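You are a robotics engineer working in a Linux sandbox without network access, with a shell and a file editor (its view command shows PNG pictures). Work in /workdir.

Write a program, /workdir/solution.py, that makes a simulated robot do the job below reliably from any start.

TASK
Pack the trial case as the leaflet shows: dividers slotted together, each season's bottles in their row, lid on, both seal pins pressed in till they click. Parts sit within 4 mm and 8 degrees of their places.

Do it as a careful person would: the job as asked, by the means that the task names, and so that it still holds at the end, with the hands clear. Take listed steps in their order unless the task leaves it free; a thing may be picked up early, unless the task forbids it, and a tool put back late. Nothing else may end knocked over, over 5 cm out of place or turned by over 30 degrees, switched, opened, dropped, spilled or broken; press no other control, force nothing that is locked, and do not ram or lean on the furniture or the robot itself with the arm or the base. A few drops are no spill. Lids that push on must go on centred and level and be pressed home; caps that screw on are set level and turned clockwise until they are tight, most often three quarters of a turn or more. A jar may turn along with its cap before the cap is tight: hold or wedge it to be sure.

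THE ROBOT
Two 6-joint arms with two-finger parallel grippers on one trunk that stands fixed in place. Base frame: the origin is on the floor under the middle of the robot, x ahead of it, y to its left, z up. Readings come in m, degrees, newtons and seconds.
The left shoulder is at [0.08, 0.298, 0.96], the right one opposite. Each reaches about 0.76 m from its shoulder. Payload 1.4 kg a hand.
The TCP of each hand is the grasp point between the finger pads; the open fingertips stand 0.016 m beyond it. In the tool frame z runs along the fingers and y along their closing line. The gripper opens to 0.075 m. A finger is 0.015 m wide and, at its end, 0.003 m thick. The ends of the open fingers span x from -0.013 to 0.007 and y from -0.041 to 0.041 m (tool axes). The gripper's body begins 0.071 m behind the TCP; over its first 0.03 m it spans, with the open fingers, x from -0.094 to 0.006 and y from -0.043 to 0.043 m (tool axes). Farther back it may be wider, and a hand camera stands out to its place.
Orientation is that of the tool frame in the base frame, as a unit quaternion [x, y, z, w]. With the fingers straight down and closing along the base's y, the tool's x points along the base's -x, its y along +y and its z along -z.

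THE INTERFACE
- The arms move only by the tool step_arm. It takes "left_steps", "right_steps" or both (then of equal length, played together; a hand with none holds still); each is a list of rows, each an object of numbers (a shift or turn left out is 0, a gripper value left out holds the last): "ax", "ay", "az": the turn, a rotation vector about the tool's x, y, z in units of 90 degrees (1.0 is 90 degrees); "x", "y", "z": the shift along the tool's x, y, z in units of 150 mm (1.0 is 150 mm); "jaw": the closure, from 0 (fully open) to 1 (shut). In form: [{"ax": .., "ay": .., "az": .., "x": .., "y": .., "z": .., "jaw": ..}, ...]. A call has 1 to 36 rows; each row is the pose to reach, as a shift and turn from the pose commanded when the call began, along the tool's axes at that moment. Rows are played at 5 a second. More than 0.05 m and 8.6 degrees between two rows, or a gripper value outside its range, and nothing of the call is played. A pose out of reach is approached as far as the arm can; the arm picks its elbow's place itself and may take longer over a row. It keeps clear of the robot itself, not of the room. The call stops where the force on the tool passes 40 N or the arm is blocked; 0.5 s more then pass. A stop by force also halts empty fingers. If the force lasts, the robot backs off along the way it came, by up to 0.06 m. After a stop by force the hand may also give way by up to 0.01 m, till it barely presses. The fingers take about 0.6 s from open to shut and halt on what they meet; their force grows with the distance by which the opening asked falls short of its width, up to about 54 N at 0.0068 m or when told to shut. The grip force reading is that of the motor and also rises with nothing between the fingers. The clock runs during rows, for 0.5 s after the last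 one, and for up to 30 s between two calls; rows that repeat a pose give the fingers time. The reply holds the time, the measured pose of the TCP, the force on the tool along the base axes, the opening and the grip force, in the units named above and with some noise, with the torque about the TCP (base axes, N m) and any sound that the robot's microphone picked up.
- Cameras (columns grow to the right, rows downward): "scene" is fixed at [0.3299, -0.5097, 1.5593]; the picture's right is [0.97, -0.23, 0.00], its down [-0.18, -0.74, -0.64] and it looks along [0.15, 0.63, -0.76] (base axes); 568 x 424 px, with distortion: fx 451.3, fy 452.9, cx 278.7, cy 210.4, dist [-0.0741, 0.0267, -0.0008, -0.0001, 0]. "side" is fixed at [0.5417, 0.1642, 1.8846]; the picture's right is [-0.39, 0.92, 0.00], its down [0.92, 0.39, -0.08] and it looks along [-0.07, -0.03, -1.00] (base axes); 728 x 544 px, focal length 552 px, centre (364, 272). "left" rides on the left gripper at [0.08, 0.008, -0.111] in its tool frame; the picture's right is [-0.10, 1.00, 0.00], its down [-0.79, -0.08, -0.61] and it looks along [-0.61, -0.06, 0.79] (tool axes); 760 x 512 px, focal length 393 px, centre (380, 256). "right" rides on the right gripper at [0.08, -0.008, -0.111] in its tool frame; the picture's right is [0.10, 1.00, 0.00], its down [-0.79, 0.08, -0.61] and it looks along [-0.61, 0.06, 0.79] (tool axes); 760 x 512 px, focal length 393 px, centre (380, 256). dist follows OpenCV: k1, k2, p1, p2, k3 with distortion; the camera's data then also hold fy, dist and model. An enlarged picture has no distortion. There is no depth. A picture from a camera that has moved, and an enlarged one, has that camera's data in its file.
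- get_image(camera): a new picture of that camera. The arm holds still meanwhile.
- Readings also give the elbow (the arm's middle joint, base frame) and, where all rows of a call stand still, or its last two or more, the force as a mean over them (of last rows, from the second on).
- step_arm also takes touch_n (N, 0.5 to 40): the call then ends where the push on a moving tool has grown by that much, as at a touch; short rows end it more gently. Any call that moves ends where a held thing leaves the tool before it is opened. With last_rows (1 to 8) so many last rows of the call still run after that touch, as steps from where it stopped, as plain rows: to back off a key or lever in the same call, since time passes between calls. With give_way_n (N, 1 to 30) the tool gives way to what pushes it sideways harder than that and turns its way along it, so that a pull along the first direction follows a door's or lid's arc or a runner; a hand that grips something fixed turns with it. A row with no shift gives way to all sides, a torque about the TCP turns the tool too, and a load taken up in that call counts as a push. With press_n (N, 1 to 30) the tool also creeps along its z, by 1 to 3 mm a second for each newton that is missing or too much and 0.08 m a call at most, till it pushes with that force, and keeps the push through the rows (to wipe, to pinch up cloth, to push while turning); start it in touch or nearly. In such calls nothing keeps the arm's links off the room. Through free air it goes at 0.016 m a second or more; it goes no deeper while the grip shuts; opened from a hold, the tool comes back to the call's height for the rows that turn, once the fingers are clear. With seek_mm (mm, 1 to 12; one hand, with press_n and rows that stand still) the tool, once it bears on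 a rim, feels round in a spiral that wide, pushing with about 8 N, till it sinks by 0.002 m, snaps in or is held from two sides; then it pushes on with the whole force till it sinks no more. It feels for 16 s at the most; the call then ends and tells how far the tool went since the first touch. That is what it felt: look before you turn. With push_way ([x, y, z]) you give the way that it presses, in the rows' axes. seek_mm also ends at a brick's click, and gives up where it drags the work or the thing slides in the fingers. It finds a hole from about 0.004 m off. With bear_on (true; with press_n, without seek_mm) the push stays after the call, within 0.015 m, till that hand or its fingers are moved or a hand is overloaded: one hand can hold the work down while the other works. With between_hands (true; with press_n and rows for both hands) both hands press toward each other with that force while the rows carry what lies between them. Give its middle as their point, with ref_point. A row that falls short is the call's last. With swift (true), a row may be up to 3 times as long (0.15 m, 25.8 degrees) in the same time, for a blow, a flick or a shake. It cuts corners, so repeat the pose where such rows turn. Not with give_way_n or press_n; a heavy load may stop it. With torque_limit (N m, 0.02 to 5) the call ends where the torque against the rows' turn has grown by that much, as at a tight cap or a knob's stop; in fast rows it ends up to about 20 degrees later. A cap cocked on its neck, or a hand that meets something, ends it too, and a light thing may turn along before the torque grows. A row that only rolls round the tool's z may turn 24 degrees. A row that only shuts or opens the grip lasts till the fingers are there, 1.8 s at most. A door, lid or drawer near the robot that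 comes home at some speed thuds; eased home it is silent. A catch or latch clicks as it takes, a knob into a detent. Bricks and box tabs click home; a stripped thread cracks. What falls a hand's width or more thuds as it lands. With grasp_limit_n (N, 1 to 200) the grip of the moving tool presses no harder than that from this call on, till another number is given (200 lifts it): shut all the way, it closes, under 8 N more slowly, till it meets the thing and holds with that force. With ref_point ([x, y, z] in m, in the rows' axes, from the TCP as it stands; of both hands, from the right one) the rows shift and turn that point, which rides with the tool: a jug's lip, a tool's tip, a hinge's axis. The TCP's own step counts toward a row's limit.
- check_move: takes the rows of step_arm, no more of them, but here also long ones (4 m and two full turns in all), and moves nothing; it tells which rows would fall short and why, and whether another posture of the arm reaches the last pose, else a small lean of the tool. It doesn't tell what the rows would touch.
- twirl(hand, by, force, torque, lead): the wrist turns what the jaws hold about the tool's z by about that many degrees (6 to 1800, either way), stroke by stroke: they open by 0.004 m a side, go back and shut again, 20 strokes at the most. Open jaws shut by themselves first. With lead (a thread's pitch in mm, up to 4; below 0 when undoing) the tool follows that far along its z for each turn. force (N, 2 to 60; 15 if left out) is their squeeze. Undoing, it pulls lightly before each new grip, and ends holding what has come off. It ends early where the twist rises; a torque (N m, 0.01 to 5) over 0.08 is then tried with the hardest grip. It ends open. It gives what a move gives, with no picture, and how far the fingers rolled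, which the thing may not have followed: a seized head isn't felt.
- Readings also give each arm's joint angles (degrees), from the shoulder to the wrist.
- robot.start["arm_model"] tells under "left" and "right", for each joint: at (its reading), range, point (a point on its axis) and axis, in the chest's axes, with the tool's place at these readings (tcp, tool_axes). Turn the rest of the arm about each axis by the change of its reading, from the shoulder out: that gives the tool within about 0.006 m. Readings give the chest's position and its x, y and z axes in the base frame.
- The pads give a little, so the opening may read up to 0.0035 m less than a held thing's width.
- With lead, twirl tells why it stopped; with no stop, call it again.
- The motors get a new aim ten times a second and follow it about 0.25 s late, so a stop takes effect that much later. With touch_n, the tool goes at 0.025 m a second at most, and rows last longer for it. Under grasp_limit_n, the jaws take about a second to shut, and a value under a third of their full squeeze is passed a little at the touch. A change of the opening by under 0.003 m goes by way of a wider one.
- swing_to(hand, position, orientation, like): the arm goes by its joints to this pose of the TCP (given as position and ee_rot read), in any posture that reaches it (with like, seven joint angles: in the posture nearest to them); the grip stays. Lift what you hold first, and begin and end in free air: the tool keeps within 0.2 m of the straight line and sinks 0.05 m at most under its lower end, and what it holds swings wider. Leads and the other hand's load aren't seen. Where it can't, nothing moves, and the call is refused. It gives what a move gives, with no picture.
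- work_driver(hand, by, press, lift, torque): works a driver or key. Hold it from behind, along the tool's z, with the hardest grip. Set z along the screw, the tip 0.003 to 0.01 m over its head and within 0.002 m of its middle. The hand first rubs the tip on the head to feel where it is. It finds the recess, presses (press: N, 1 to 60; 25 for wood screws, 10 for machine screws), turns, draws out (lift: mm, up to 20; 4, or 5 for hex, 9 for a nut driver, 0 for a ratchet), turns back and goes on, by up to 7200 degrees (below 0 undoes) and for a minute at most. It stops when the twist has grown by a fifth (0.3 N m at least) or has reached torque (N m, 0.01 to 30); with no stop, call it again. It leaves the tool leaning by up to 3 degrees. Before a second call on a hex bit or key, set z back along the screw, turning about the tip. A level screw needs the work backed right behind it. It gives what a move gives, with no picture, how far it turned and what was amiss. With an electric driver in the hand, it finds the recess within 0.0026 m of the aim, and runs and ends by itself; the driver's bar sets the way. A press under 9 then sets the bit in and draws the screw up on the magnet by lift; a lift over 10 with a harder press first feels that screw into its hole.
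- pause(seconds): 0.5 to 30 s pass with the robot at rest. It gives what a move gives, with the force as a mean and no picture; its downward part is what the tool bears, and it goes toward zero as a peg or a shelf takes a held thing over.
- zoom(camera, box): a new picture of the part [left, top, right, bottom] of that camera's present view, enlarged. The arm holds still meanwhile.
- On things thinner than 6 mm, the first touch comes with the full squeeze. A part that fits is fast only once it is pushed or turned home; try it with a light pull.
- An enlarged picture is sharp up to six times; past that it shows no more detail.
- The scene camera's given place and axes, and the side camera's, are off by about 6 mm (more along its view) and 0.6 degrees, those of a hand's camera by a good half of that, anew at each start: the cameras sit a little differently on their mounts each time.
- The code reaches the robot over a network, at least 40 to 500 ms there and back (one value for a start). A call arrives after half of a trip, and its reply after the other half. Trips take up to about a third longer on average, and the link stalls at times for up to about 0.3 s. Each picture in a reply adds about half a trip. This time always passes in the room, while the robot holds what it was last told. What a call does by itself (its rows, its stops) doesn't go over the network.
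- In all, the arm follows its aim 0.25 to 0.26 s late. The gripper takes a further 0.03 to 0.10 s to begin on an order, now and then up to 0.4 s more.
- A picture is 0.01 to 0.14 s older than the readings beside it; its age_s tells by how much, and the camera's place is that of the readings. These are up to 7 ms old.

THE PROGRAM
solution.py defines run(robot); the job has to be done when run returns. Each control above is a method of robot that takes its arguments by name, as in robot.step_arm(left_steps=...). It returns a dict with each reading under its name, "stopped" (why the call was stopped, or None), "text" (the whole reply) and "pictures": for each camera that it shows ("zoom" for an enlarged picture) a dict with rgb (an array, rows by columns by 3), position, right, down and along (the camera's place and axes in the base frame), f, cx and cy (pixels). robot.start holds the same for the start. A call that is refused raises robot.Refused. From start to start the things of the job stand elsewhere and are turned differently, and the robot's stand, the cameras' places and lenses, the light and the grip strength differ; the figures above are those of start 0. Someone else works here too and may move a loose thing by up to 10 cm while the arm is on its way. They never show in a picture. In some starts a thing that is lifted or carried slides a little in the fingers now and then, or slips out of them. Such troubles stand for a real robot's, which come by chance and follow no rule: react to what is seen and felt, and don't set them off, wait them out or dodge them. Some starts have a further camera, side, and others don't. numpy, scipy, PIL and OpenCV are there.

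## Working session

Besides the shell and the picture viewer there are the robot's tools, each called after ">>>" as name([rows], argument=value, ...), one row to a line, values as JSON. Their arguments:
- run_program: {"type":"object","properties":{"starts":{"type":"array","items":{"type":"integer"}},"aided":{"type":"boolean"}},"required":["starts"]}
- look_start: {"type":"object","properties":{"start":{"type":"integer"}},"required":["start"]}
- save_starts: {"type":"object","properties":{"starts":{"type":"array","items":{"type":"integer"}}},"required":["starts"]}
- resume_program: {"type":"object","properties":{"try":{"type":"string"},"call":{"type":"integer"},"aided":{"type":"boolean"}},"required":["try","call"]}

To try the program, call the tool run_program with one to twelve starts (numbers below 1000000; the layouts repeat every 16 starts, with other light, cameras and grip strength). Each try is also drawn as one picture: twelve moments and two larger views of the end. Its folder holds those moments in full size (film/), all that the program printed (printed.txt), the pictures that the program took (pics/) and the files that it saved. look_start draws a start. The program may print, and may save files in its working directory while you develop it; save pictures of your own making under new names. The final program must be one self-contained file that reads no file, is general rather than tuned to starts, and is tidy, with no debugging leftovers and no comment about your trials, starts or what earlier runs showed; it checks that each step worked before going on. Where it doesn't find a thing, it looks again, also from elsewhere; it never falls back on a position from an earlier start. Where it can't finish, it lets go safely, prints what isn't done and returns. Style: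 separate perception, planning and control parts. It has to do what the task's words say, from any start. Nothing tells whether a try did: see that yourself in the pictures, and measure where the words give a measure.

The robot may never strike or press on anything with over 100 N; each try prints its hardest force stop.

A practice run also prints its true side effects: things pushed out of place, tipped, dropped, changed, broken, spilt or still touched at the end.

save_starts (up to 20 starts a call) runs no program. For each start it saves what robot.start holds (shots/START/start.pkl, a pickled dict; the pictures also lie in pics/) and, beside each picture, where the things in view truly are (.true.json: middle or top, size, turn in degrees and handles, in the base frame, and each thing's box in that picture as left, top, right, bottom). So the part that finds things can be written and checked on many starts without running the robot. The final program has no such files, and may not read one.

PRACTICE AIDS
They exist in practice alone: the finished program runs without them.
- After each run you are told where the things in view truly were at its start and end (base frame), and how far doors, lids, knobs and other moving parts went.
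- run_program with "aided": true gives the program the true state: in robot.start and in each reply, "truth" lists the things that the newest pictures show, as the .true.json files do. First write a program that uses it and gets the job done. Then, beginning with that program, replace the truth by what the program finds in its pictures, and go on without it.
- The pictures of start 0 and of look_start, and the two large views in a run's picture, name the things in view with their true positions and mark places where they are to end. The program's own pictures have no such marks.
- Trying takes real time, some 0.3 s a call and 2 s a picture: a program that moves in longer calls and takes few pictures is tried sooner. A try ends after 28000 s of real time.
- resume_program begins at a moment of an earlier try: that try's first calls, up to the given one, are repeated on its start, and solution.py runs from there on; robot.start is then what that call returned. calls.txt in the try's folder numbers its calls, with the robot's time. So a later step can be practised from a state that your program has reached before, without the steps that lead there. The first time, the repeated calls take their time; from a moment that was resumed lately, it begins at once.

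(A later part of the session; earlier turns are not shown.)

```bash
cd /workdir && cat src/a_geometry.py src/b_shapes.py src/c_models.py
```

```text
"""Packs the trial case: dividers, bottles by season, lid and seal pins.

The arms' readings are too coarse for this job, so every fine move is steered by the hands' cameras:
edge models of the fingers, the case and the parts are fitted to their pictures.

Parts of the file: geometry, models, perception, planning, control, the job.
"""
import itertools
from dataclasses import dataclass, field

import cv2
import numpy as np
from scipy.spatial.transform import Rotation

# ======================================================================================
# Geometry
# ======================================================================================

MM = 0.001
DEG = np.pi / 180
EX, EY, EZ = np.eye(3)
inverse = np.linalg.inv


def rot(vector):
    return Rotation.from_rotvec(np.reshape(vector, (-1, 3))).as_matrix().reshape(np.shape(vector) + (3,))


def rotvec(matrix):
    return Rotation.from_matrix(matrix).as_rotvec()


def norm(v):
    return np.linalg.norm(v, axis=-1)


def unit(v):
    return v / np.maximum(norm(v), 1e-12)[..., None]


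def wrap(angle, period=2 * np.pi):
    return (angle + period / 2) % period - period / 2


def pose(position=(0, 0, 0), axes=np.eye(3)):
    frame = np.zeros(np.broadcast_shapes(np.shape(position)[:-1], axes.shape[:-2]) + (4, 4))
    frame[..., :3, :3], frame[..., :3, 3], frame[..., 3, 3] = axes, position, 1
    return frame


def carry(frame, points):
    """The points as placed by a frame, or by each of a stack of frames."""
    origin = frame[:3, 3] if frame.ndim == 2 else frame[..., None, :3, 3]
    return np.asarray(points, float) @ np.swapaxes(frame[..., :3, :3], -1, -2) + origin


def shifted(frame, shift):
    return pose(frame[..., :3, 3] + shift, frame[..., :3, :3])


def nudged(frame, twist):
    """The frame shifted by twist[:3] and turned about its origin by twist[3:], in its parent's axes."""
    return pose(frame[..., :3, 3] + twist[..., :3], rot(twist[..., 3:]) @ frame[..., :3, :3])


def twist_to(frame, goal):
    """The twist that nudges the frame onto the goal."""
    return np.r_[goal[:3, 3] - frame[:3, 3], rotvec(goal[:3, :3] @ frame[:3, :3].T)]


def between(frame, goal, step, turn=7 * DEG):
    """Frames from one to the other (which is the last), no more than a step and a turn apart."""
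    twist = twist_to(frame, goal)
    count = int(max(norm(twist[:3]) / step, norm(twist[3:]) / turn)) + 1
    return list(nudged(frame, np.arange(1, count + 1)[:, None] / count * twist))


def lean_of(frame):
    return np.arccos(np.clip(frame[..., 2, 2], -1, 1))


def spread(shift, turn):
    """Standard deviations of a twist as a matrix, from millimetres and degrees (one or three of each)."""
    return np.diag(np.r_[np.broadcast_to(shift, 3) * MM, np.broadcast_to(turn, 3) * DEG])


def corners(low, high):
    return np.array(list(itertools.product(*zip(low, high))), float)


def circle(count):
    angle = np.arange(count) * 2 * np.pi / count
    return np.c_[np.cos(angle), np.sin(angle), np.zeros(count)]


def spins(degrees):
    """Frames turned about the z axis."""
    return pose(axes=rot(np.multiply.outer(np.asarray(degrees) * DEG, EZ)))


def grid(low, high, step, z):
    x, y = np.meshgrid(np.arange(low[0], high[0], step), np.arange(low[1], high[1], step))
    return np.c_[x.ravel(), y.ravel(), np.full(x.size, z)]


@dataclass
class Block:
    """A box about its own frame. Its upright edges are rounded by the radius, up to a cylinder."""
    frame: np.ndarray
    half: np.ndarray
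    radius: float = 0.0

    def moved(self, frame):
        return Block(frame @ self.frame, self.half, self.radius)

    def distance(self, points):
        beyond = np.abs(carry(inverse(self.frame), points)) - self.half

        def outside(a, b):
            return np.hypot(np.maximum(a, 0), np.maximum(b, 0)) + np.minimum(np.maximum(a, b), 0)

        return outside(outside(beyond[..., 0] + self.radius, beyond[..., 1] + self.radius) - self.radius, beyond[..., 2])

    def screens(self, eye, points, margin=0.0):
        """Which of the points it hides from the eye."""
        back = inverse(self.frame)
        points = carry(back, points)
        sight = carry(back, eye) - points
        faces = np.array([-1, 1])[:, None, None] * (self.half + margin)
        reach = (faces - points) / np.where(np.abs(sight) < 1e-9, 1e-9, sight)
        enter, leave = reach.min(0).max(-1), reach.max(0).min(-1)
        return (enter < leave) & (leave > 0) & (enter < 1)


def box(corner_a, corner_b):
    """A block between two corners given in millimetres."""
    return Block(pose(np.add(corner_a, corner_b) / 2 * MM), np.abs(np.subtract(corner_a, corner_b)) / 2 * MM)


def cylinder(radius, low, high):
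    """An upright round block, from millimetres."""
    return Block(pose((low + high) / 2 * MM * EZ), np.array([radius, radius, (high - low) / 2]) * MM, radius * MM)
# ======================================================================================
# Models: outlines
# ======================================================================================


class Shape:
    """Points along a body's edges, each with the normals of its two faces. It is built in millimetres."""

    def __init__(self, step=4):
        self.step = step
        self.rows = np.zeros((0, 13))
        self.solids = []

    def add(self, points, tangents, face_a, face_b, radius=0):
        columns = np.broadcast_arrays(points * MM, tangents, face_a, face_b)
        self.rows = np.vstack([self.rows, np.c_[np.hstack(columns), np.full(len(points), radius * MM)]])

    def line(self, start, end, face_a, face_b, radius=0):
        span = np.subtract(end, start)
        length = norm(span) - 2 * radius
        count = max(1, round(length / self.step))
        along = radius + (np.arange(count) + 0.5) / count * length
        self.add(start + along[:, None] * unit(span), unit(span), face_a, face_b, radius)

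    def box(self, corner_a, corner_b, radius=0):
        ends = np.sort([corner_a, corner_b], axis=0)
        for (i, j, k), a, b in itertools.product(((0, 1, 2), (1, 2, 0), (2, 0, 1)), (0, 1), (0, 1)):
            tips = np.zeros((2, 3))
            tips[:, i], tips[:, j], tips[:, k] = ends[:, i], ends[a, j], ends[b, k]
            self.line(*tips, (2 * a - 1) * np.eye(3)[j], (2 * b - 1) * np.eye(3)[k], radius)
        self.fill(*ends, inset=0.6 * radius + 0.1)

    def fill(self, corner_a, corner_b, inset=0.1):
        """Adds a box that hides edges."""
        low, high = np.sort([corner_a, corner_b], axis=0)
        self.solids.append(box(low + inset, high - inset))

    def hole(self, middle, radius):
        out = circle(14)
        self.add(middle + radius * out, np.cross(EZ, out), EZ, EZ)

    def outline(self, eye):
        """The edge points that show from the eye, and their tangents. A rounded edge shows only as a contour."""
        points, tangents, face_a, face_b, radius = np.split(self.rows, [3, 6, 9, 12], axis=1)
        sight = eye - points
        sees_a, sees_b = np.sum(face_a * sight, 1) > 0, np.sum(face_b * sight, 1) > 0
        keep = np.where(radius[:, 0] > 0, sees_a != sees_b, sees_a | sees_b)
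        across = unit(np.cross(tangents, sight))
        sign = np.where(np.sum(across * (face_a + face_b), 1, keepdims=True) < 0, -1, 1)
        points = points + radius * (sign * across - face_a - face_b)
        for solid in self.solids:
            keep &= ~solid.screens(eye, points)
        return points[keep], (sign * tangents)[keep]


class Round:
    """A body turned about its z axis; the profile lists (radius, height) in millimetres from the foot up."""

    def __init__(self, profile, bands=(), step=2.5):
        self.profile = np.array(profile) * MM
        self.bands = np.array(bands) * MM
        self.step = step * MM

    def outline(self, eye):
        """The contour as seen from the eye and the near sides of the printed bands, with tangents."""
        ends = np.vstack([self.profile[0] * [0, 1], self.profile, self.profile[-1] * [0, 1]])
        faces = unit(np.diff(ends, axis=0)[:, ::-1] * [1, -1])
        toward, away = unit(eye * [1, 1, 0]), max(norm(eye[:2]), 1e-6)
        points, outward, tangents = [], [], []
        for i, (radius, height) in enumerate(list(self.profile) + list(self.bands)):
            out = circle(max(8, int(2 * np.pi * radius / self.step)))
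            ring = radius * out + height * EZ
            if i < len(self.profile):
                below, above = (face[0] * out + face[1] * EZ for face in faces[i:i + 2])
                keep = np.sum(below * (eye - ring), 1) * np.sum(above * (eye - ring), 1) < 0
            else:
                below = above = out
                keep = np.sum(out * unit(eye - ring), 1) > 0.15
            points.append(ring[keep])
            outward.append((below + above)[keep])
            tangents.append(np.cross(EZ, out)[keep])
        for low, high, face in zip(self.profile, self.profile[1:], faces[1:]):
            cosine = (low[0] - face[1] * (eye[2] - low[1]) / max(face[0], 1e-6)) / away
            count = int(norm(high - low) / self.step + 0.4)
            for sign in (-1, 1) if abs(cosine) < 1 and count else ():
                plane = np.array([cosine * toward + sign * np.sqrt(1 - cosine ** 2) * np.cross(EZ, toward), EZ])
                points.append((low + (np.arange(count)[:, None] + 0.5) / count * (high - low)) @ plane)
                outward.append(np.tile(face @ plane, (count, 1)))
                tangents.append(np.tile(unit(high - low) @ plane, (count, 1)))
        points, outward, tangents = np.vstack(points), np.vstack(outward), np.vstack(tangents)
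        sight = eye - points
        tangents = tangents * np.where(np.sum(np.cross(tangents, sight) * outward, 1, keepdims=True) < 0, -1, 1)
        heights = np.linspace(self.profile[0, 1], self.profile[-1, 1], 50)
        share = (heights - points[:, 2:]) / np.where(np.abs(sight[:, 2:]) < 1e-6, 1e-6, sight[:, 2:])
        distance = norm(points[:, None, :2] + share[..., None] * sight[:, None, :2])
        radii = np.interp(heights, self.profile[:, 1], self.profile[:, 0])
        free = ~np.any((share > 0) & (distance < radii - 0.2 * MM), axis=1)
        return points[free], tangents[free]
# ======================================================================================
# Models: the hand
# ======================================================================================

FULL_OPENING = 75 * MM
FINGERS_DOWN = np.diag([-1.0, 1.0, -1.0])
CAMERA = np.array([80, 0, -111]) * MM
GAZE = np.array([-np.sin(23 * DEG), 0, np.cos(23 * DEG)])  # the camera's clearest line of sight past the fingers


def hand_axes(yaw=0.0, tilt=0.0):
    """Tool axes with the fingers down, then swung ahead by tilt and headed along yaw (degrees)."""
    return rot(yaw * DEG * EZ) @ rot(-tilt * DEG * EY) @ FINGERS_DOWN


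def mirrored(points, side):
    """Points of the left gripper as they are on this side: the right gripper is its mirror image."""
    return np.array(points, float) * [1, 1 if side == "left" else -1, 1]


def finger_shape(side, opening):
    """The gripper's contour as its own camera sees it, in the tool frame."""
    w = opening / 2 / MM
    lines = [((6.6, -w - 24.9, -57), (6.6, -w - 24.9, -62)), ((6.6, w + 24.9, -57), (6.6, w + 24.9, -68))]
    for s in (-1, 1):
        lines += [((6, s * (w + 3.43), 12), (6, s * (w + 6.79), -7)),
                  ((6, s * (w + 8.35), -14), (6.6, s * (w + 19.43), -42)),
                  ((6, s * (w + 0.8), 14.3), (6, s * (w + 2), 14.3))]
        if s < 0 or w > 12:
            lines.append(((-12.65, s * (w - 0.08), 6), (-45, s * (w + 1.98), -30)))
    if w > 30:
        lines += [((6.6, w - 29, -65), (6.6, w - 12, -65)), ((-0.7, -19, -71.6), (-0.7, 0, -71.6)),
                  ((2, -w - 24.9, -63.4), (-28, -w - 24.9, -63.4)), ((2, w + 24.9, -70.7), (-26, w + 24.9, -70.7))]
    if w < 4:
        lines.append(((-0.7, 30, -71.6), (-0.7, 38, -71.6)))
    shape = Shape(1.8)
    for line in lines:
        shape.line(*mirrored(line, side), EX, EX)
    return shape


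def gripper_bodies(side, opening):
    """Corners of convex pieces that cover the gripper in its camera's picture, in the tool frame."""
    w = opening / 2 / MM
    tip = [(6, 0, 15), (6, 3, 15), (-6, 0, 15), (-6, 3, 15)]
    knee = [(6, 0, -12), (6, 8, -12), (-29, 0, -12), (-29, 8, -12)]
    root = [(x, y, z) for x in (6.6, -68) for y in (0, 25) for z in (-54, -71)]
    bodies = [(np.array(piece) + [0, w, 0]) * [1, s, 1] for s in (-1, 1) for piece in (tip + knee, knee + root)]
    bodies += [corners((-10, w - 35, -72), (6.6, w + 25, -65)), corners((-94, -42, -101), (0, 42, -71))]
    return [mirrored(body, side) * MM for body in bodies]


def hand_balls(side, opening):
    """Middles and radii of balls that cover the fingers, the gripper and its camera, in the tool frame."""
    w = opening / 2 / MM
    sections = [(15, -6, 3), (9, -11, 4), (3, -15, 5), (-4, -22, 6.5), (-12, -29, 8), (-21, -37, 11),
                (-30, -45, 15), (-42, -56, 20), (-54, -76, 25), (-64, -94, 25)]
    balls = [(x, s * (w + y), z, 0) for z, back, thickness in sections for s in (-1, 1)
             for x, y in ((6, 0), (6, thickness), (back / 2, thickness), (back, thickness), (back, 0))]
    balls += [(x, y, -86, 17) for x in (-8, -44, -80) for y in (-30, 0, 30)]
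    balls += [(-44, 0, z, 32) for z in (-115, -145, -175)]
    balls += [(x, 8, -127, 8) for x in range(0, 71, 14)] + [(87, 8, -124, 22)]
    return mirrored(np.array(balls)[:, :3], side) * MM, np.array(balls)[:, 3] * MM


# ======================================================================================
# Models: the case and its parts. Origins lie in the middle of the underside, long sides along y.
# ======================================================================================

BENCH = 0.74
BENCH_AREA = (0.18, -0.65), (0.86, 0.80)
CHEST = box((-75, -443, 800), (166, 443, 865))
PITCH = 46
SEASONS = "green", "yellow", "red", "blue"


@dataclass(eq=False)
class Kind:
    """A sort of thing: its outline, its bulk, and the tool frames (in its own frame) that grip it."""
    name: str
    shape: object
    blocks: list
    width: float = 0.0
    grips: np.ndarray = None
    symmetries: np.ndarray = field(default_factory=lambda: spins([0, 180]))
    probes: np.ndarray = None


@dataclass(eq=False)
class Part:
    kind: Kind
    frame: np.ndarray
    colour: str = None
    packed: bool = False

    @property
    def blocks(self):
        return [block.moved(self.frame) for block in self.kind.blocks]


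def grips(points, tilts, depths=(7,)):
    """Tool frames that close along x and bring the pads, at a depth beyond the TCP, to one of the points."""
    return np.array([pose(np.array(point) * MM, hand_axes(90, tilt)) @ pose(np.array([2, 0, -depth]) * MM)
                     for point in points for tilt in tilts for depth in depths])


def rings(*circles):
    return np.vstack([radius * circle(6) + height * EZ for radius, height in circles]) * MM


def case_kind():
    shape, blocks = Shape(), []
    for s in (-1, 1):
        for out, along, inner, outer, half in ((s * EX, EY, 67.5, 71.5, 89), (s * EY, EX, 90.5, 94.6, 66)):
            for edge, face, radius in ((inner, -out, 0.65), (outer, out, 1.9)):
                shape.line(edge * out - half * along + 65.5 * EZ, edge * out + half * along + 65.5 * EZ, EZ, face, radius)
            shape.fill(inner * out - (half + 5) * along, outer * out + (half + 5) * along + 65.1 * EZ, 0.8)
            blocks.append(box(inner * out - (half + 8) * along, (outer + 3) * out + (half + 8) * along + 65.5 * EZ))
        ear = (-15.9, s * 94.6, 46.1), (15.9, s * 134.85, 53.5)
        blocks.append(box(*ear))
        for piece in (ear, ((s * 71.5, -99.1, 49.4), (s * 75.85, 99.1, 54)), ((-71.5, s * 94.6, 49.4), (71.5, s * 99.1, 54))):
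            shape.box(*piece)
        shape.hole((0, s * 122.05, 53.5), 3.37)
        for t in (-1, 1):
            shape.line((s * 71.5, t * 94.6, 13), (s * 71.5, t * 94.6, 47), s * EX, t * EY, 5)
            for gap, face in ((1.9 * t, -t), (5.05 * t, t)):
                for x in (-PITCH / 2, PITCH / 2):
                    shape.line((x + gap, s * 86.5, 13), (x + gap, s * 86.5, 55), -s * EY, face * EX)
                for y in (-PITCH, 0, PITCH):
                    shape.line((s * 63.5, y + gap, 13), (s * 63.5, y + gap, 55), -s * EX, face * EY)
    shape.line((-71.5, -60, 9.7), (-71.5, 60, 9.7), -EX, -EX)
    return Kind("case", shape, blocks + [box((-85, -108, 0), (85, 108, 10)), box((-167, -50, 0), (-131, 50, 16))])


def divider_kind(name, half, slots, slot_span, grip_places):
    shape = Shape(3)
    teeth = np.reshape([-half] + [slot + s * 1.9 for slot in slots for s in (-1, 1)] + [half], (-1, 2))
    toothed, plain = (56, 0) if slot_span[1] == 56 else (0, 56)
    for s in (-1, 1):
        x = 1.5 * s
        shape.line((x, 3 - half, plain), (x, half - 3, plain), s * EX, np.sign(plain - 28) * EZ)
        for a, b in teeth:
            shape.line((x, a + 3, toothed), (x, b - 3, toothed), s * EX, np.sign(toothed - 28) * EZ)
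            for y, face in ((a, -EY), (b, EY)):
                low, high = (0, 56) if abs(y) == half else slot_span
                shape.line((x, y, low + 4), (x, y, high - 4), s * EX, face)
    for a, b in teeth:
        shape.fill((-1.5, a, 0), (1.5, b, 56))
    return Kind(name, shape, [box((-1.5, -half, 0), (1.5, half, 56))], 3 * MM,
                grips([(0, y, 46) for y in grip_places], range(-10, 51, 10)))


def rack_kind():
    """The rack, outlined with the dividers that it holds."""
    shape = Shape(6)
    for x, kind in RACK_SLOTS:
        half = kind.blocks[0].half[1] / MM
        shape.box((x - 1.5, -half, 6), (x + 1.5, half, 62))
    shape.fill((-88, -45, 0), (88, 45, 22))
    return Kind("rack", shape, [box((-92, -45, 0), (92, 45, 22))])


def lid_kind():
    shape = Shape()
    pieces = [((-75.4, -98.75, 0), (75.4, 98.75, 55.5), 1), ((-9.1, -40.1, 55.5), (9.1, 40.1, 75.7), 3.6)]
    for s in (-1, 1):
        pieces.append(((-16, s * 98.75, 0), (16, s * 135.2, 3.6), 0))
        shape.hole((0, s * 122.2, 3.6), 4.6)
    for piece in pieces:
        shape.box(*piece)
    return Kind("lid", shape, [box(*piece[:2]) for piece in pieces], 18 * MM,
                grips([(0, y, 70) for y in (0, -12, -24)], range(0, 66, 5)))


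def leaflet_kind():
    """The leaflet's board, which leans back from its lower edge."""
    shape = Shape(8)
    outline = [(0, -205, 5), (0, 205, 5), (145, 205, 278), (145, -205, 278)]
    for start, end in zip(outline, outline[1:] + outline[:1]):
        shape.line(start, end, EZ, -EX)
    board = Block(pose(np.array([72, 0, 141]) * MM, rot(28 * DEG * EY)), np.array([10, 215, 165]) * MM)
    return Kind("leaflet", shape, [board])


CASE = case_kind()
LONG = divider_kind("long divider", 90, (-PITCH, 0, PITCH), (28, 56), (-25, 21))
SHORT = divider_kind("short divider", 67, (-PITCH / 2, PITCH / 2), (0, 28), (-5, 0, 4))
RACK_SLOTS = (-72, SHORT), (-36, SHORT), (0, SHORT), (36, LONG), (72, LONG)
RACK = rack_kind()
LID = lid_kind()
LEAFLET = leaflet_kind()
BOTTLE = Kind("bottle", Round([(15.5, 0), (20, 4.7), (20, 68), (17.3, 74), (13, 77), (13, 96.5), (11.5, 98)],
                              [(20, 23.5), (20, 58.5)]),
              [cylinder(20, 0, 73), cylinder(13, 73, 98)], 26 * MM, grips([(0, 0, 91)], range(-60, 66, 5)),
              spins(range(0, 360, 15)), rings((9, 97), (10, 85), (16, 68)))
PIN = Kind("pin", Round([(1.3, 0), (2.8, 3), (2.8, 11.5), (6.9, 11.51), (8.4, 13.5), (8.4, 30), (7, 32)], step=1.2),
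           [cylinder(8.4, 11.5, 32), cylinder(2.8, 0, 11.5)], 17 * MM, grips([(0, 0, 24)], range(-20, 61, 5), (7, 11)),
           spins(range(0, 360, 15)), rings((4.5, 28), (4.5, 17)))
```

```bash
cd /workdir && cat src/d_edges.py src/e_finding.py
```

```text
# ======================================================================================
# Perception: fitting outlines to pictures
# ======================================================================================


class View:
    """A picture with its camera. `hidden` marks the pixels that show only the camera's own hand."""

    def __init__(self, picture):
        self.rgb = np.ascontiguousarray(picture["rgb"])
        self.f = float(picture["f"])
        self.centre = np.array([picture["cx"], picture["cy"]], float) - 0.5
        if picture.get("dist") is not None:
            lens = np.array([[self.f, 0, self.centre[0]], [0, picture["fy"], self.centre[1]], [0, 0, 1]])
            ideal = lens.copy()
            ideal[1, 1] = self.f
            self.rgb = cv2.undistort(self.rgb, lens, np.array(picture["dist"], float), None, ideal)
        axes = np.column_stack([picture[k] for k in ("right", "down", "along")])
        self.pose = pose(picture["position"], rot(rotvec(axes)))
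        self.size = np.array(self.rgb.shape[1::-1])
        self.smooth = cv2.GaussianBlur(self.rgb.astype(np.float32), (0, 0), 0.7)
        self.hidden = np.zeros(self.rgb.shape[:2], np.uint8)

    @property
    def eye(self):
        return self.pose[:3, 3]

    def pixels(self, points):
        """Pixels of points given in the camera's frame."""
        return self.f * points[..., :2] / np.maximum(points[..., 2:], 1e-4) + self.centre

    def project(self, points):
        return self.pixels(carry(inverse(self.pose), points))

    def shows(self, pixels, border=3):
        inside = np.all((pixels > border) & (pixels < self.size - 1 - border), axis=-1)
        return inside & (lookup(self.hidden, pixels) == 0)


def lookup(image, pixels):
    column = np.clip(np.rint(pixels[..., 0]), 0, image.shape[1] - 1).astype(int)
    row = np.clip(np.rint(pixels[..., 1]), 0, image.shape[0] - 1).astype(int)
    return image[row, column]


def sample(image, pixels):
    pixels = pixels.astype(np.float32)
    return cv2.remap(image, pixels[..., 0], pixels[..., 1], cv2.INTER_LINEAR, borderMode=cv2.BORDER_REPLICATE)


def draw_hull(mask, pixels, margin=2, value=1):
    hull = cv2.convexHull(np.clip(np.rint(pixels), -20000, 20000).astype(np.int32))
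    cv2.fillConvexPoly(mask, hull, value)
    cv2.polylines(mask, [hull], True, value, 2 * margin)


def edge_candidates(view, pixels, normals, reach, keep=4):
    """For each pixel, the offsets along its normal of the strongest colour steps, and their weights."""
    steps = np.arange(-reach - 2, reach + 3)
    across = pixels[:, None] + steps[None, :, None] * normals[:, None]
    along = (normals[:, ::-1] * [1, -1])[:, None]
    profile = sum(sample(view.smooth, across + k * along) for k in (-1.5, 0, 1.5)) / 3
    slope = norm(profile[:, 2:] - profile[:, :-2]) / np.sqrt(3)
    before, here, after = slope[:, :-2], slope[:, 1:-1], slope[:, 2:]
    offset = steps[2:-2] + np.clip(0.5 * (before - after) / np.minimum(before - 2 * here + after, -1e-6), -1, 1)
    contrast = np.maximum(here - 3, 0) / (profile[:, 2:-2].mean(-1) + 25) * ((here > before) & (here >= after))
    order = np.argsort(-contrast, axis=1)[:, :keep]
    offset, contrast = np.take_along_axis(offset, order, 1), np.take_along_axis(contrast, order, 1)
    return offset, contrast / (contrast + 0.08) * np.sqrt(contrast / (contrast[:, :1] + 1e-6))


class EdgeMap:
    """For every pixel and each of eight directions, how far off the nearest edge of that direction runs."""

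    BINS = 8

    def __init__(self, view):
        self.view = view
        tone = np.log(cv2.GaussianBlur(view.smooth, (0, 0), 0.8) + 25)
        gx, gy = (cv2.Sobel(tone, cv2.CV_32F, *order) for order in ((1, 0), (0, 1)))
        channel = np.argmax(gx ** 2 + gy ** 2, axis=2)[..., None]
        gx, gy = (np.take_along_axis(g, channel, 2)[..., 0] for g in (gx, gy))
        edges = cv2.Canny((gx * 1000).astype(np.int16), (gy * 1000).astype(np.int16), 90, 180, L2gradient=True) > 0
        angle = np.arctan2(gy, gx)
        alike = [edges & (np.abs(wrap(angle - k * np.pi / self.BINS, np.pi)) < 0.8 * np.pi / self.BINS)
                 for k in range(self.BINS)]
        self.distance = np.array([cv2.distanceTransform((~layer).astype(np.uint8), cv2.DIST_L2, 3) for layer in alike])

    def score(self, frames, points, tangents, tolerance):
        """For each frame (camera from shape), how much better than by chance the outline lies on edges."""
        pixels = self.view.pixels(carry(frames, points))
        way = self.view.pixels(carry(frames, points + MM * tangents)) - pixels
        layer = np.rint(np.arctan2(way[..., 0], -way[..., 1]) * self.BINS / np.pi).astype(int) % self.BINS
        spot = np.clip(np.rint(pixels), 0, self.view.size - 1).astype(int)
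        nearness = np.exp(-0.5 * np.minimum(self.distance[layer, spot[..., 1], spot[..., 0]] / tolerance, 8) ** 2)
        return np.mean((nearness - 0.25) * self.view.shows(pixels), axis=1)


@dataclass
class Sight:
    """A shape in a picture, with the blocks that may stand in front of it."""
    view: View
    shape: object
    screens: list = ()

    def visible(self, frame):
        """Points, pixels and picture normals of the outline, with the shape at `frame` in the camera."""
        points, tangents = self.shape.outline(inverse(frame)[:3, 3])
        pixels = self.view.pixels(carry(frame, points))
        way = self.view.pixels(carry(frame, points + 0.1 * MM * tangents)) - pixels
        keep = self.view.shows(pixels)
        placed = carry(self.view.pose @ frame, points)
        for block in self.screens:
            keep &= ~block.screens(self.view.eye, placed)
        return points[keep], pixels[keep], unit(way[keep, ::-1] * [1, -1])


@dataclass
class Fit:
    twist: np.ndarray
    covariance: np.ndarray
    matched: int
    shown: int

    @property
    def support(self):
        return self.matched / (self.shown + 5)

    @property
    def merit(self):
        return self.matched - 0.35 * self.shown


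def fit_edges(sights, place, doubt, reaches=(10, 5, 3), guess=np.zeros(6)):
    """The twist that lays the outlines on edges.

    place(twist) gives each sight's frame (camera from shape). The twist is doubt @ u with u about standard normal.
    """
    u = guess
    for reach in reaches:
        slopes, offsets, strengths = [], [], []
        for sight, frames in zip(sights, place((u + 1e-3 * np.eye(7, 6, -1)) @ doubt.T)):
            points, pixels, normals = sight.visible(frames[0])
            if len(points):
                slopes.append(np.sum((sight.view.pixels(carry(frames[1:], points)) - pixels) * normals, -1).T / 1e-3)
                offset, strength = edge_candidates(sight.view, pixels, normals, reach)
                offsets.append(offset)
                strengths.append(strength)
        if not slopes:
            return Fit(np.zeros(6), doubt @ doubt.T, 0, 0)
        slopes, offsets, strengths = np.vstack(slopes), np.vstack(offsets), np.vstack(strengths)
        step = np.zeros(6)
        for width in np.geomspace(reach / 2, max(reach / 6, 0.7), 8):
            weight = strengths * np.exp(-0.5 * ((offsets - (slopes @ step)[:, None]) / width) ** 2)
            weight /= (weight.sum(1, keepdims=True) + 0.25) * max(width, 1.5) ** 2
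            normal = slopes.T @ (weight.sum(1, keepdims=True) * slopes) + np.eye(6)
            step = np.linalg.solve(normal, slopes.T @ np.sum(weight * offsets, 1) - u)
        u = u + step
    hits = (np.abs(offsets - (slopes @ step)[:, None]) < 1.3) & (strengths > 0.15)
    return Fit(doubt @ u, doubt @ inverse(normal) @ doubt.T, int(hits.any(1).sum()), len(slopes))


def search_edges(sights, place, doubt):
    """Like fit_edges, but from far off: tries many twists, narrows down on the good ones and refines the best."""
    random = np.random.default_rng(1)
    judges = []
    for sight, frame in zip(sights, place(np.zeros(6))):
        points, tangents = sight.shape.outline(inverse(frame)[:3, 3])
        stride = len(points) // 160 + 1
        judges.append((EdgeMap(sight.view), points[::stride], tangents[::stride]))
    best = np.zeros((1, 6))
    for tolerance, scatter, count, keep in ((8, 1.1, 3000, 40), (5, 0.35, 1200, 20), (3, 0.15, 800, 10), (2, 0.06, 500, 4)):
        tries = np.vstack([best, best[random.integers(len(best), size=count)] + scatter * random.normal(size=(count, 6))])
        score = sum(edges.score(frames, points, tangents, tolerance)
                    for (edges, points, tangents), frames in zip(judges, place(tries @ doubt.T)))
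        best = tries[np.argsort(0.002 * np.sum(tries ** 2, 1) - score)[:keep]]
    return max((fit_edges(sights, place, doubt, guess=u) for u in best), key=lambda fit: fit.merit)
# ======================================================================================
# Perception: finding the things on the bench
# ======================================================================================

ON_BENCH = spread((8, 8, 0), (0, 0, 4))


def fit_part(part, views, doubt, screens=(), method=fit_edges, **options):
    """Fits a part to the views, about the middle of its first block. Gives its frame and the fit."""
    middle = part.blocks[0].frame
    back = inverse(middle) @ part.frame
    sights = [Sight(view, part.kind.shape, screens) for view in views]
    fit = method(sights, lambda twist: [inverse(view.pose) @ nudged(middle, twist) @ back for view in views],
                 doubt, **options)
    return nudged(middle, fit.twist) @ back, fit


def best_views(part, views, count, screens=()):
    """The views that show most of the part."""
    def worth(view):
        shown = len(Sight(view, part.kind.shape, screens).visible(inverse(view.pose) @ part.frame)[0])
        return shown * (view.f / norm(view.eye - part.frame[:3, 3])) ** 0.7

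    return sorted(views, key=worth, reverse=True)[:count]


def find_by_outline(kind, views, yaws, area=BENCH_AREA):
    """The best match for a large thing that stands on the bench, and the fit."""
    spots = grid(*area, 10 * MM, BENCH)
    frames = (pose(spots)[:, None] @ spins(yaws)).reshape(-1, 4, 4)
    score = np.zeros(len(frames))
    points, tangents = kind.shape.outline(np.array([-0.01, 0, 2]))
    stride = len(points) // 60 + 1
    for view in views:
        edges = EdgeMap(view)
        in_sight = np.flatnonzero(view.shows(view.project(frames[:, :3, 3])))
        for chunk in np.array_split(in_sight, len(in_sight) // 5000 + 1):
            tolerance = 6 * MM * view.f / norm(frames[chunk, None, :3, 3] - view.eye)
            score[chunk] += edges.score(inverse(view.pose) @ frames[chunk], points[::stride], tangents[::stride], tolerance)
    matches = []
    for _ in range(8):
        part = Part(kind, frames[np.argmax(score)])
        score[(norm(frames[:, :3, 3] - part.frame[:3, 3]) < 25 * MM) & (frames[:, :3, 0] @ part.frame[:3, 0] > 0.95)] = -np.inf
        part.frame, fit = fit_part(part, best_views(part, views, 3), ON_BENCH)
        matches.append((part, fit))
    part = max(matches, key=lambda match: match[1].merit)[0]
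    part.frame, fit = fit_part(part, best_views(part, views, 3), ON_BENCH, method=search_edges)
    return part, fit


def fit_camera(view, part, base, doubt, screens=(), method=fit_edges):
    """Fits the twist of `base`, the frame that carries the camera, to a part whose place is known."""
    mount = inverse(base) @ view.pose
    return method([Sight(view, part.kind.shape, screens)],
                  lambda twist: [inverse(nudged(base, twist) @ mount) @ part.frame], doubt)


def fit_mount(side, mount, views):
    """The camera's true pose on the gripper, from the fingers' contours in its views."""
    for view in views:
        view.hidden[:] = 0
    sights = [Sight(view, finger_shape(side, view.opening)) for view in views]
    fit = search_edges(sights, lambda twist: [inverse(nudged(mount, twist))] * len(sights), spread(3, 0.35))
    return nudged(mount, fit.twist), fit


TINTS = {"green": (85, 124, 0.32), "yellow": (40, 56, 0.5), "red": (-8, 17, 0.42), "blue": (204, 228, 0.4),
         "orange": (17.5, 27, 0.58)}  # least and greatest hue, least saturation
UNKNOWN = 255


class TintMap:
    """Which of the parts' colours each pixel of a view has, judged against the bench's beige."""

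    def __init__(self, view):
        self.view = view
        pixels = view.project(grid(*BENCH_AREA, 10 * MM, BENCH))
        bench = np.vstack([lookup(view.smooth, pixels[view.shows(pixels)]), (150, 140, 120)])
        white = np.median(bench[bench.min(1) >= np.percentile(bench.min(1), 55)], axis=0) / [1, 0.95, 0.85]
        hue, saturation, value = cv2.split(cv2.cvtColor((view.smooth / white).astype(np.float32), cv2.COLOR_RGB2HSV))
        self.labels = np.full(hue.shape, len(TINTS), np.uint8)
        for label, (low, high, least) in enumerate(TINTS.values()):
            self.labels[((hue - low) % 360 < high - low) & (saturation > least) & (value > 0.25)] = label

    def read(self, points, colour):
        """For each point, whether it shows in that colour, and whether it shows at all."""
        pixels = self.view.project(points)
        labels = np.where(self.view.shows(pixels), lookup(self.labels, pixels), UNKNOWN)
        return labels == list(TINTS).index(colour), labels != UNKNOWN

    def explain(self, part):
        """Leaves the part's pixels out from now on."""
        points = carry(part.frame, part.kind.shape.outline(carry(inverse(part.frame), self.view.eye))[0])
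        if len(points) and carry(inverse(self.view.pose), points)[:, 2].min() > 0.02:
            draw_hull(self.labels, self.view.project(points), value=UNKNOWN)


def resting_frames(kind):
    """A round part upright and lying in sixteen directions, with its coloured end over the origin."""
    middle = kind.probes.mean(0)
    lying = pose(kind.blocks[0].radius * EZ, rot(90 * DEG * EY)) @ pose(-middle)
    return np.concatenate([[np.eye(4)], spins(np.arange(0, 360, 22.5)) @ lying])


def colour_share(tints, points, colour, screens=()):
    """For each row of points, the share of all sightings in which they have that colour."""
    hits = sightings = 0
    for tint in tints:
        hit, shown = tint.read(points, colour)
        free = np.ones(len(points), bool)
        for block in screens:
            free &= ~block.screens(tint.view.eye, points.mean(1))
        hits, sightings = hits + hit.mean(1) * free, sightings + shown.mean(1) * free
    return hits / (sightings + 0.3)


def find_by_colour(wanted, views, known):
    """The bottles and pins that stand or lie on the bench. wanted maps (kind, colour) to how many there are."""
    tints = [TintMap(view) for view in views]
    screens = [block for part in known if part.kind.probes is None for block in part.blocks]
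    for part, tint in itertools.product(known, tints):
        if part.kind.probes is not None:
            tint.explain(part)
    guesses = {}
    for kind, colour in wanted:
        frames = []
        for rests in np.split(resting_frames(kind), [1]):
            spots = grid(*BENCH_AREA, 4 * MM, BENCH)
            share = colour_share(tints, spots[:, None] + carry(rests[0], kind.probes.mean(0)), colour)
            spots = spots[np.argsort(-share)[:min(np.sum(share > 0.15), 4000 // len(rests))]]
            frames.append((pose(spots)[:, None] @ rests).reshape(-1, 4, 4))
        guesses[kind, colour] = np.concatenate(frames)
    found = []
    for least in (0.7, 0.45):
        for (kind, colour), frames in guesses.items():
            for _ in range(6):
                share = colour_share(tints, carry(frames, kind.probes), colour, screens)
                frames = frames[np.argsort(-share)[:np.sum(share > 0.8 * least)]]
                if share.max(initial=0) < least or sum(part.colour == colour for part in found) >= wanted[kind, colour]:
                    break
                ends = carry(frames, kind.probes).mean(1)
                near = norm(ends - ends[0]) < 25 * MM
                part, fit = best_rest(kind, frames[near], views, screens + [b for other in found for b in other.blocks])
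                frames = frames[~near]
                if fit.support > 0.4:
                    part.colour = colour
                    found.append(part)
                    for tint in tints:
                        tint.explain(part)
    return found


def best_rest(kind, frames, views, screens):
    """Of the likeliest ways in which the part may rest, the one whose outline fits best, and the fit."""
    firsts = np.sort(np.unique(frames[:, :3, 2].round(2), axis=0, return_index=True)[1])
    views = best_views(Part(kind, frames[0]), views, 4, screens)
    fits = [fit_part(Part(kind, frame), views, spread((4, 4, 0), (0, 0, 15)), screens, reaches=(8, 5, 3, 3))
            for frame in frames[firsts[:17 if kind is PIN else 4]]]
    frame, fit = max(fits, key=lambda result: result[1].merit)
    return Part(kind, frame), fit
```

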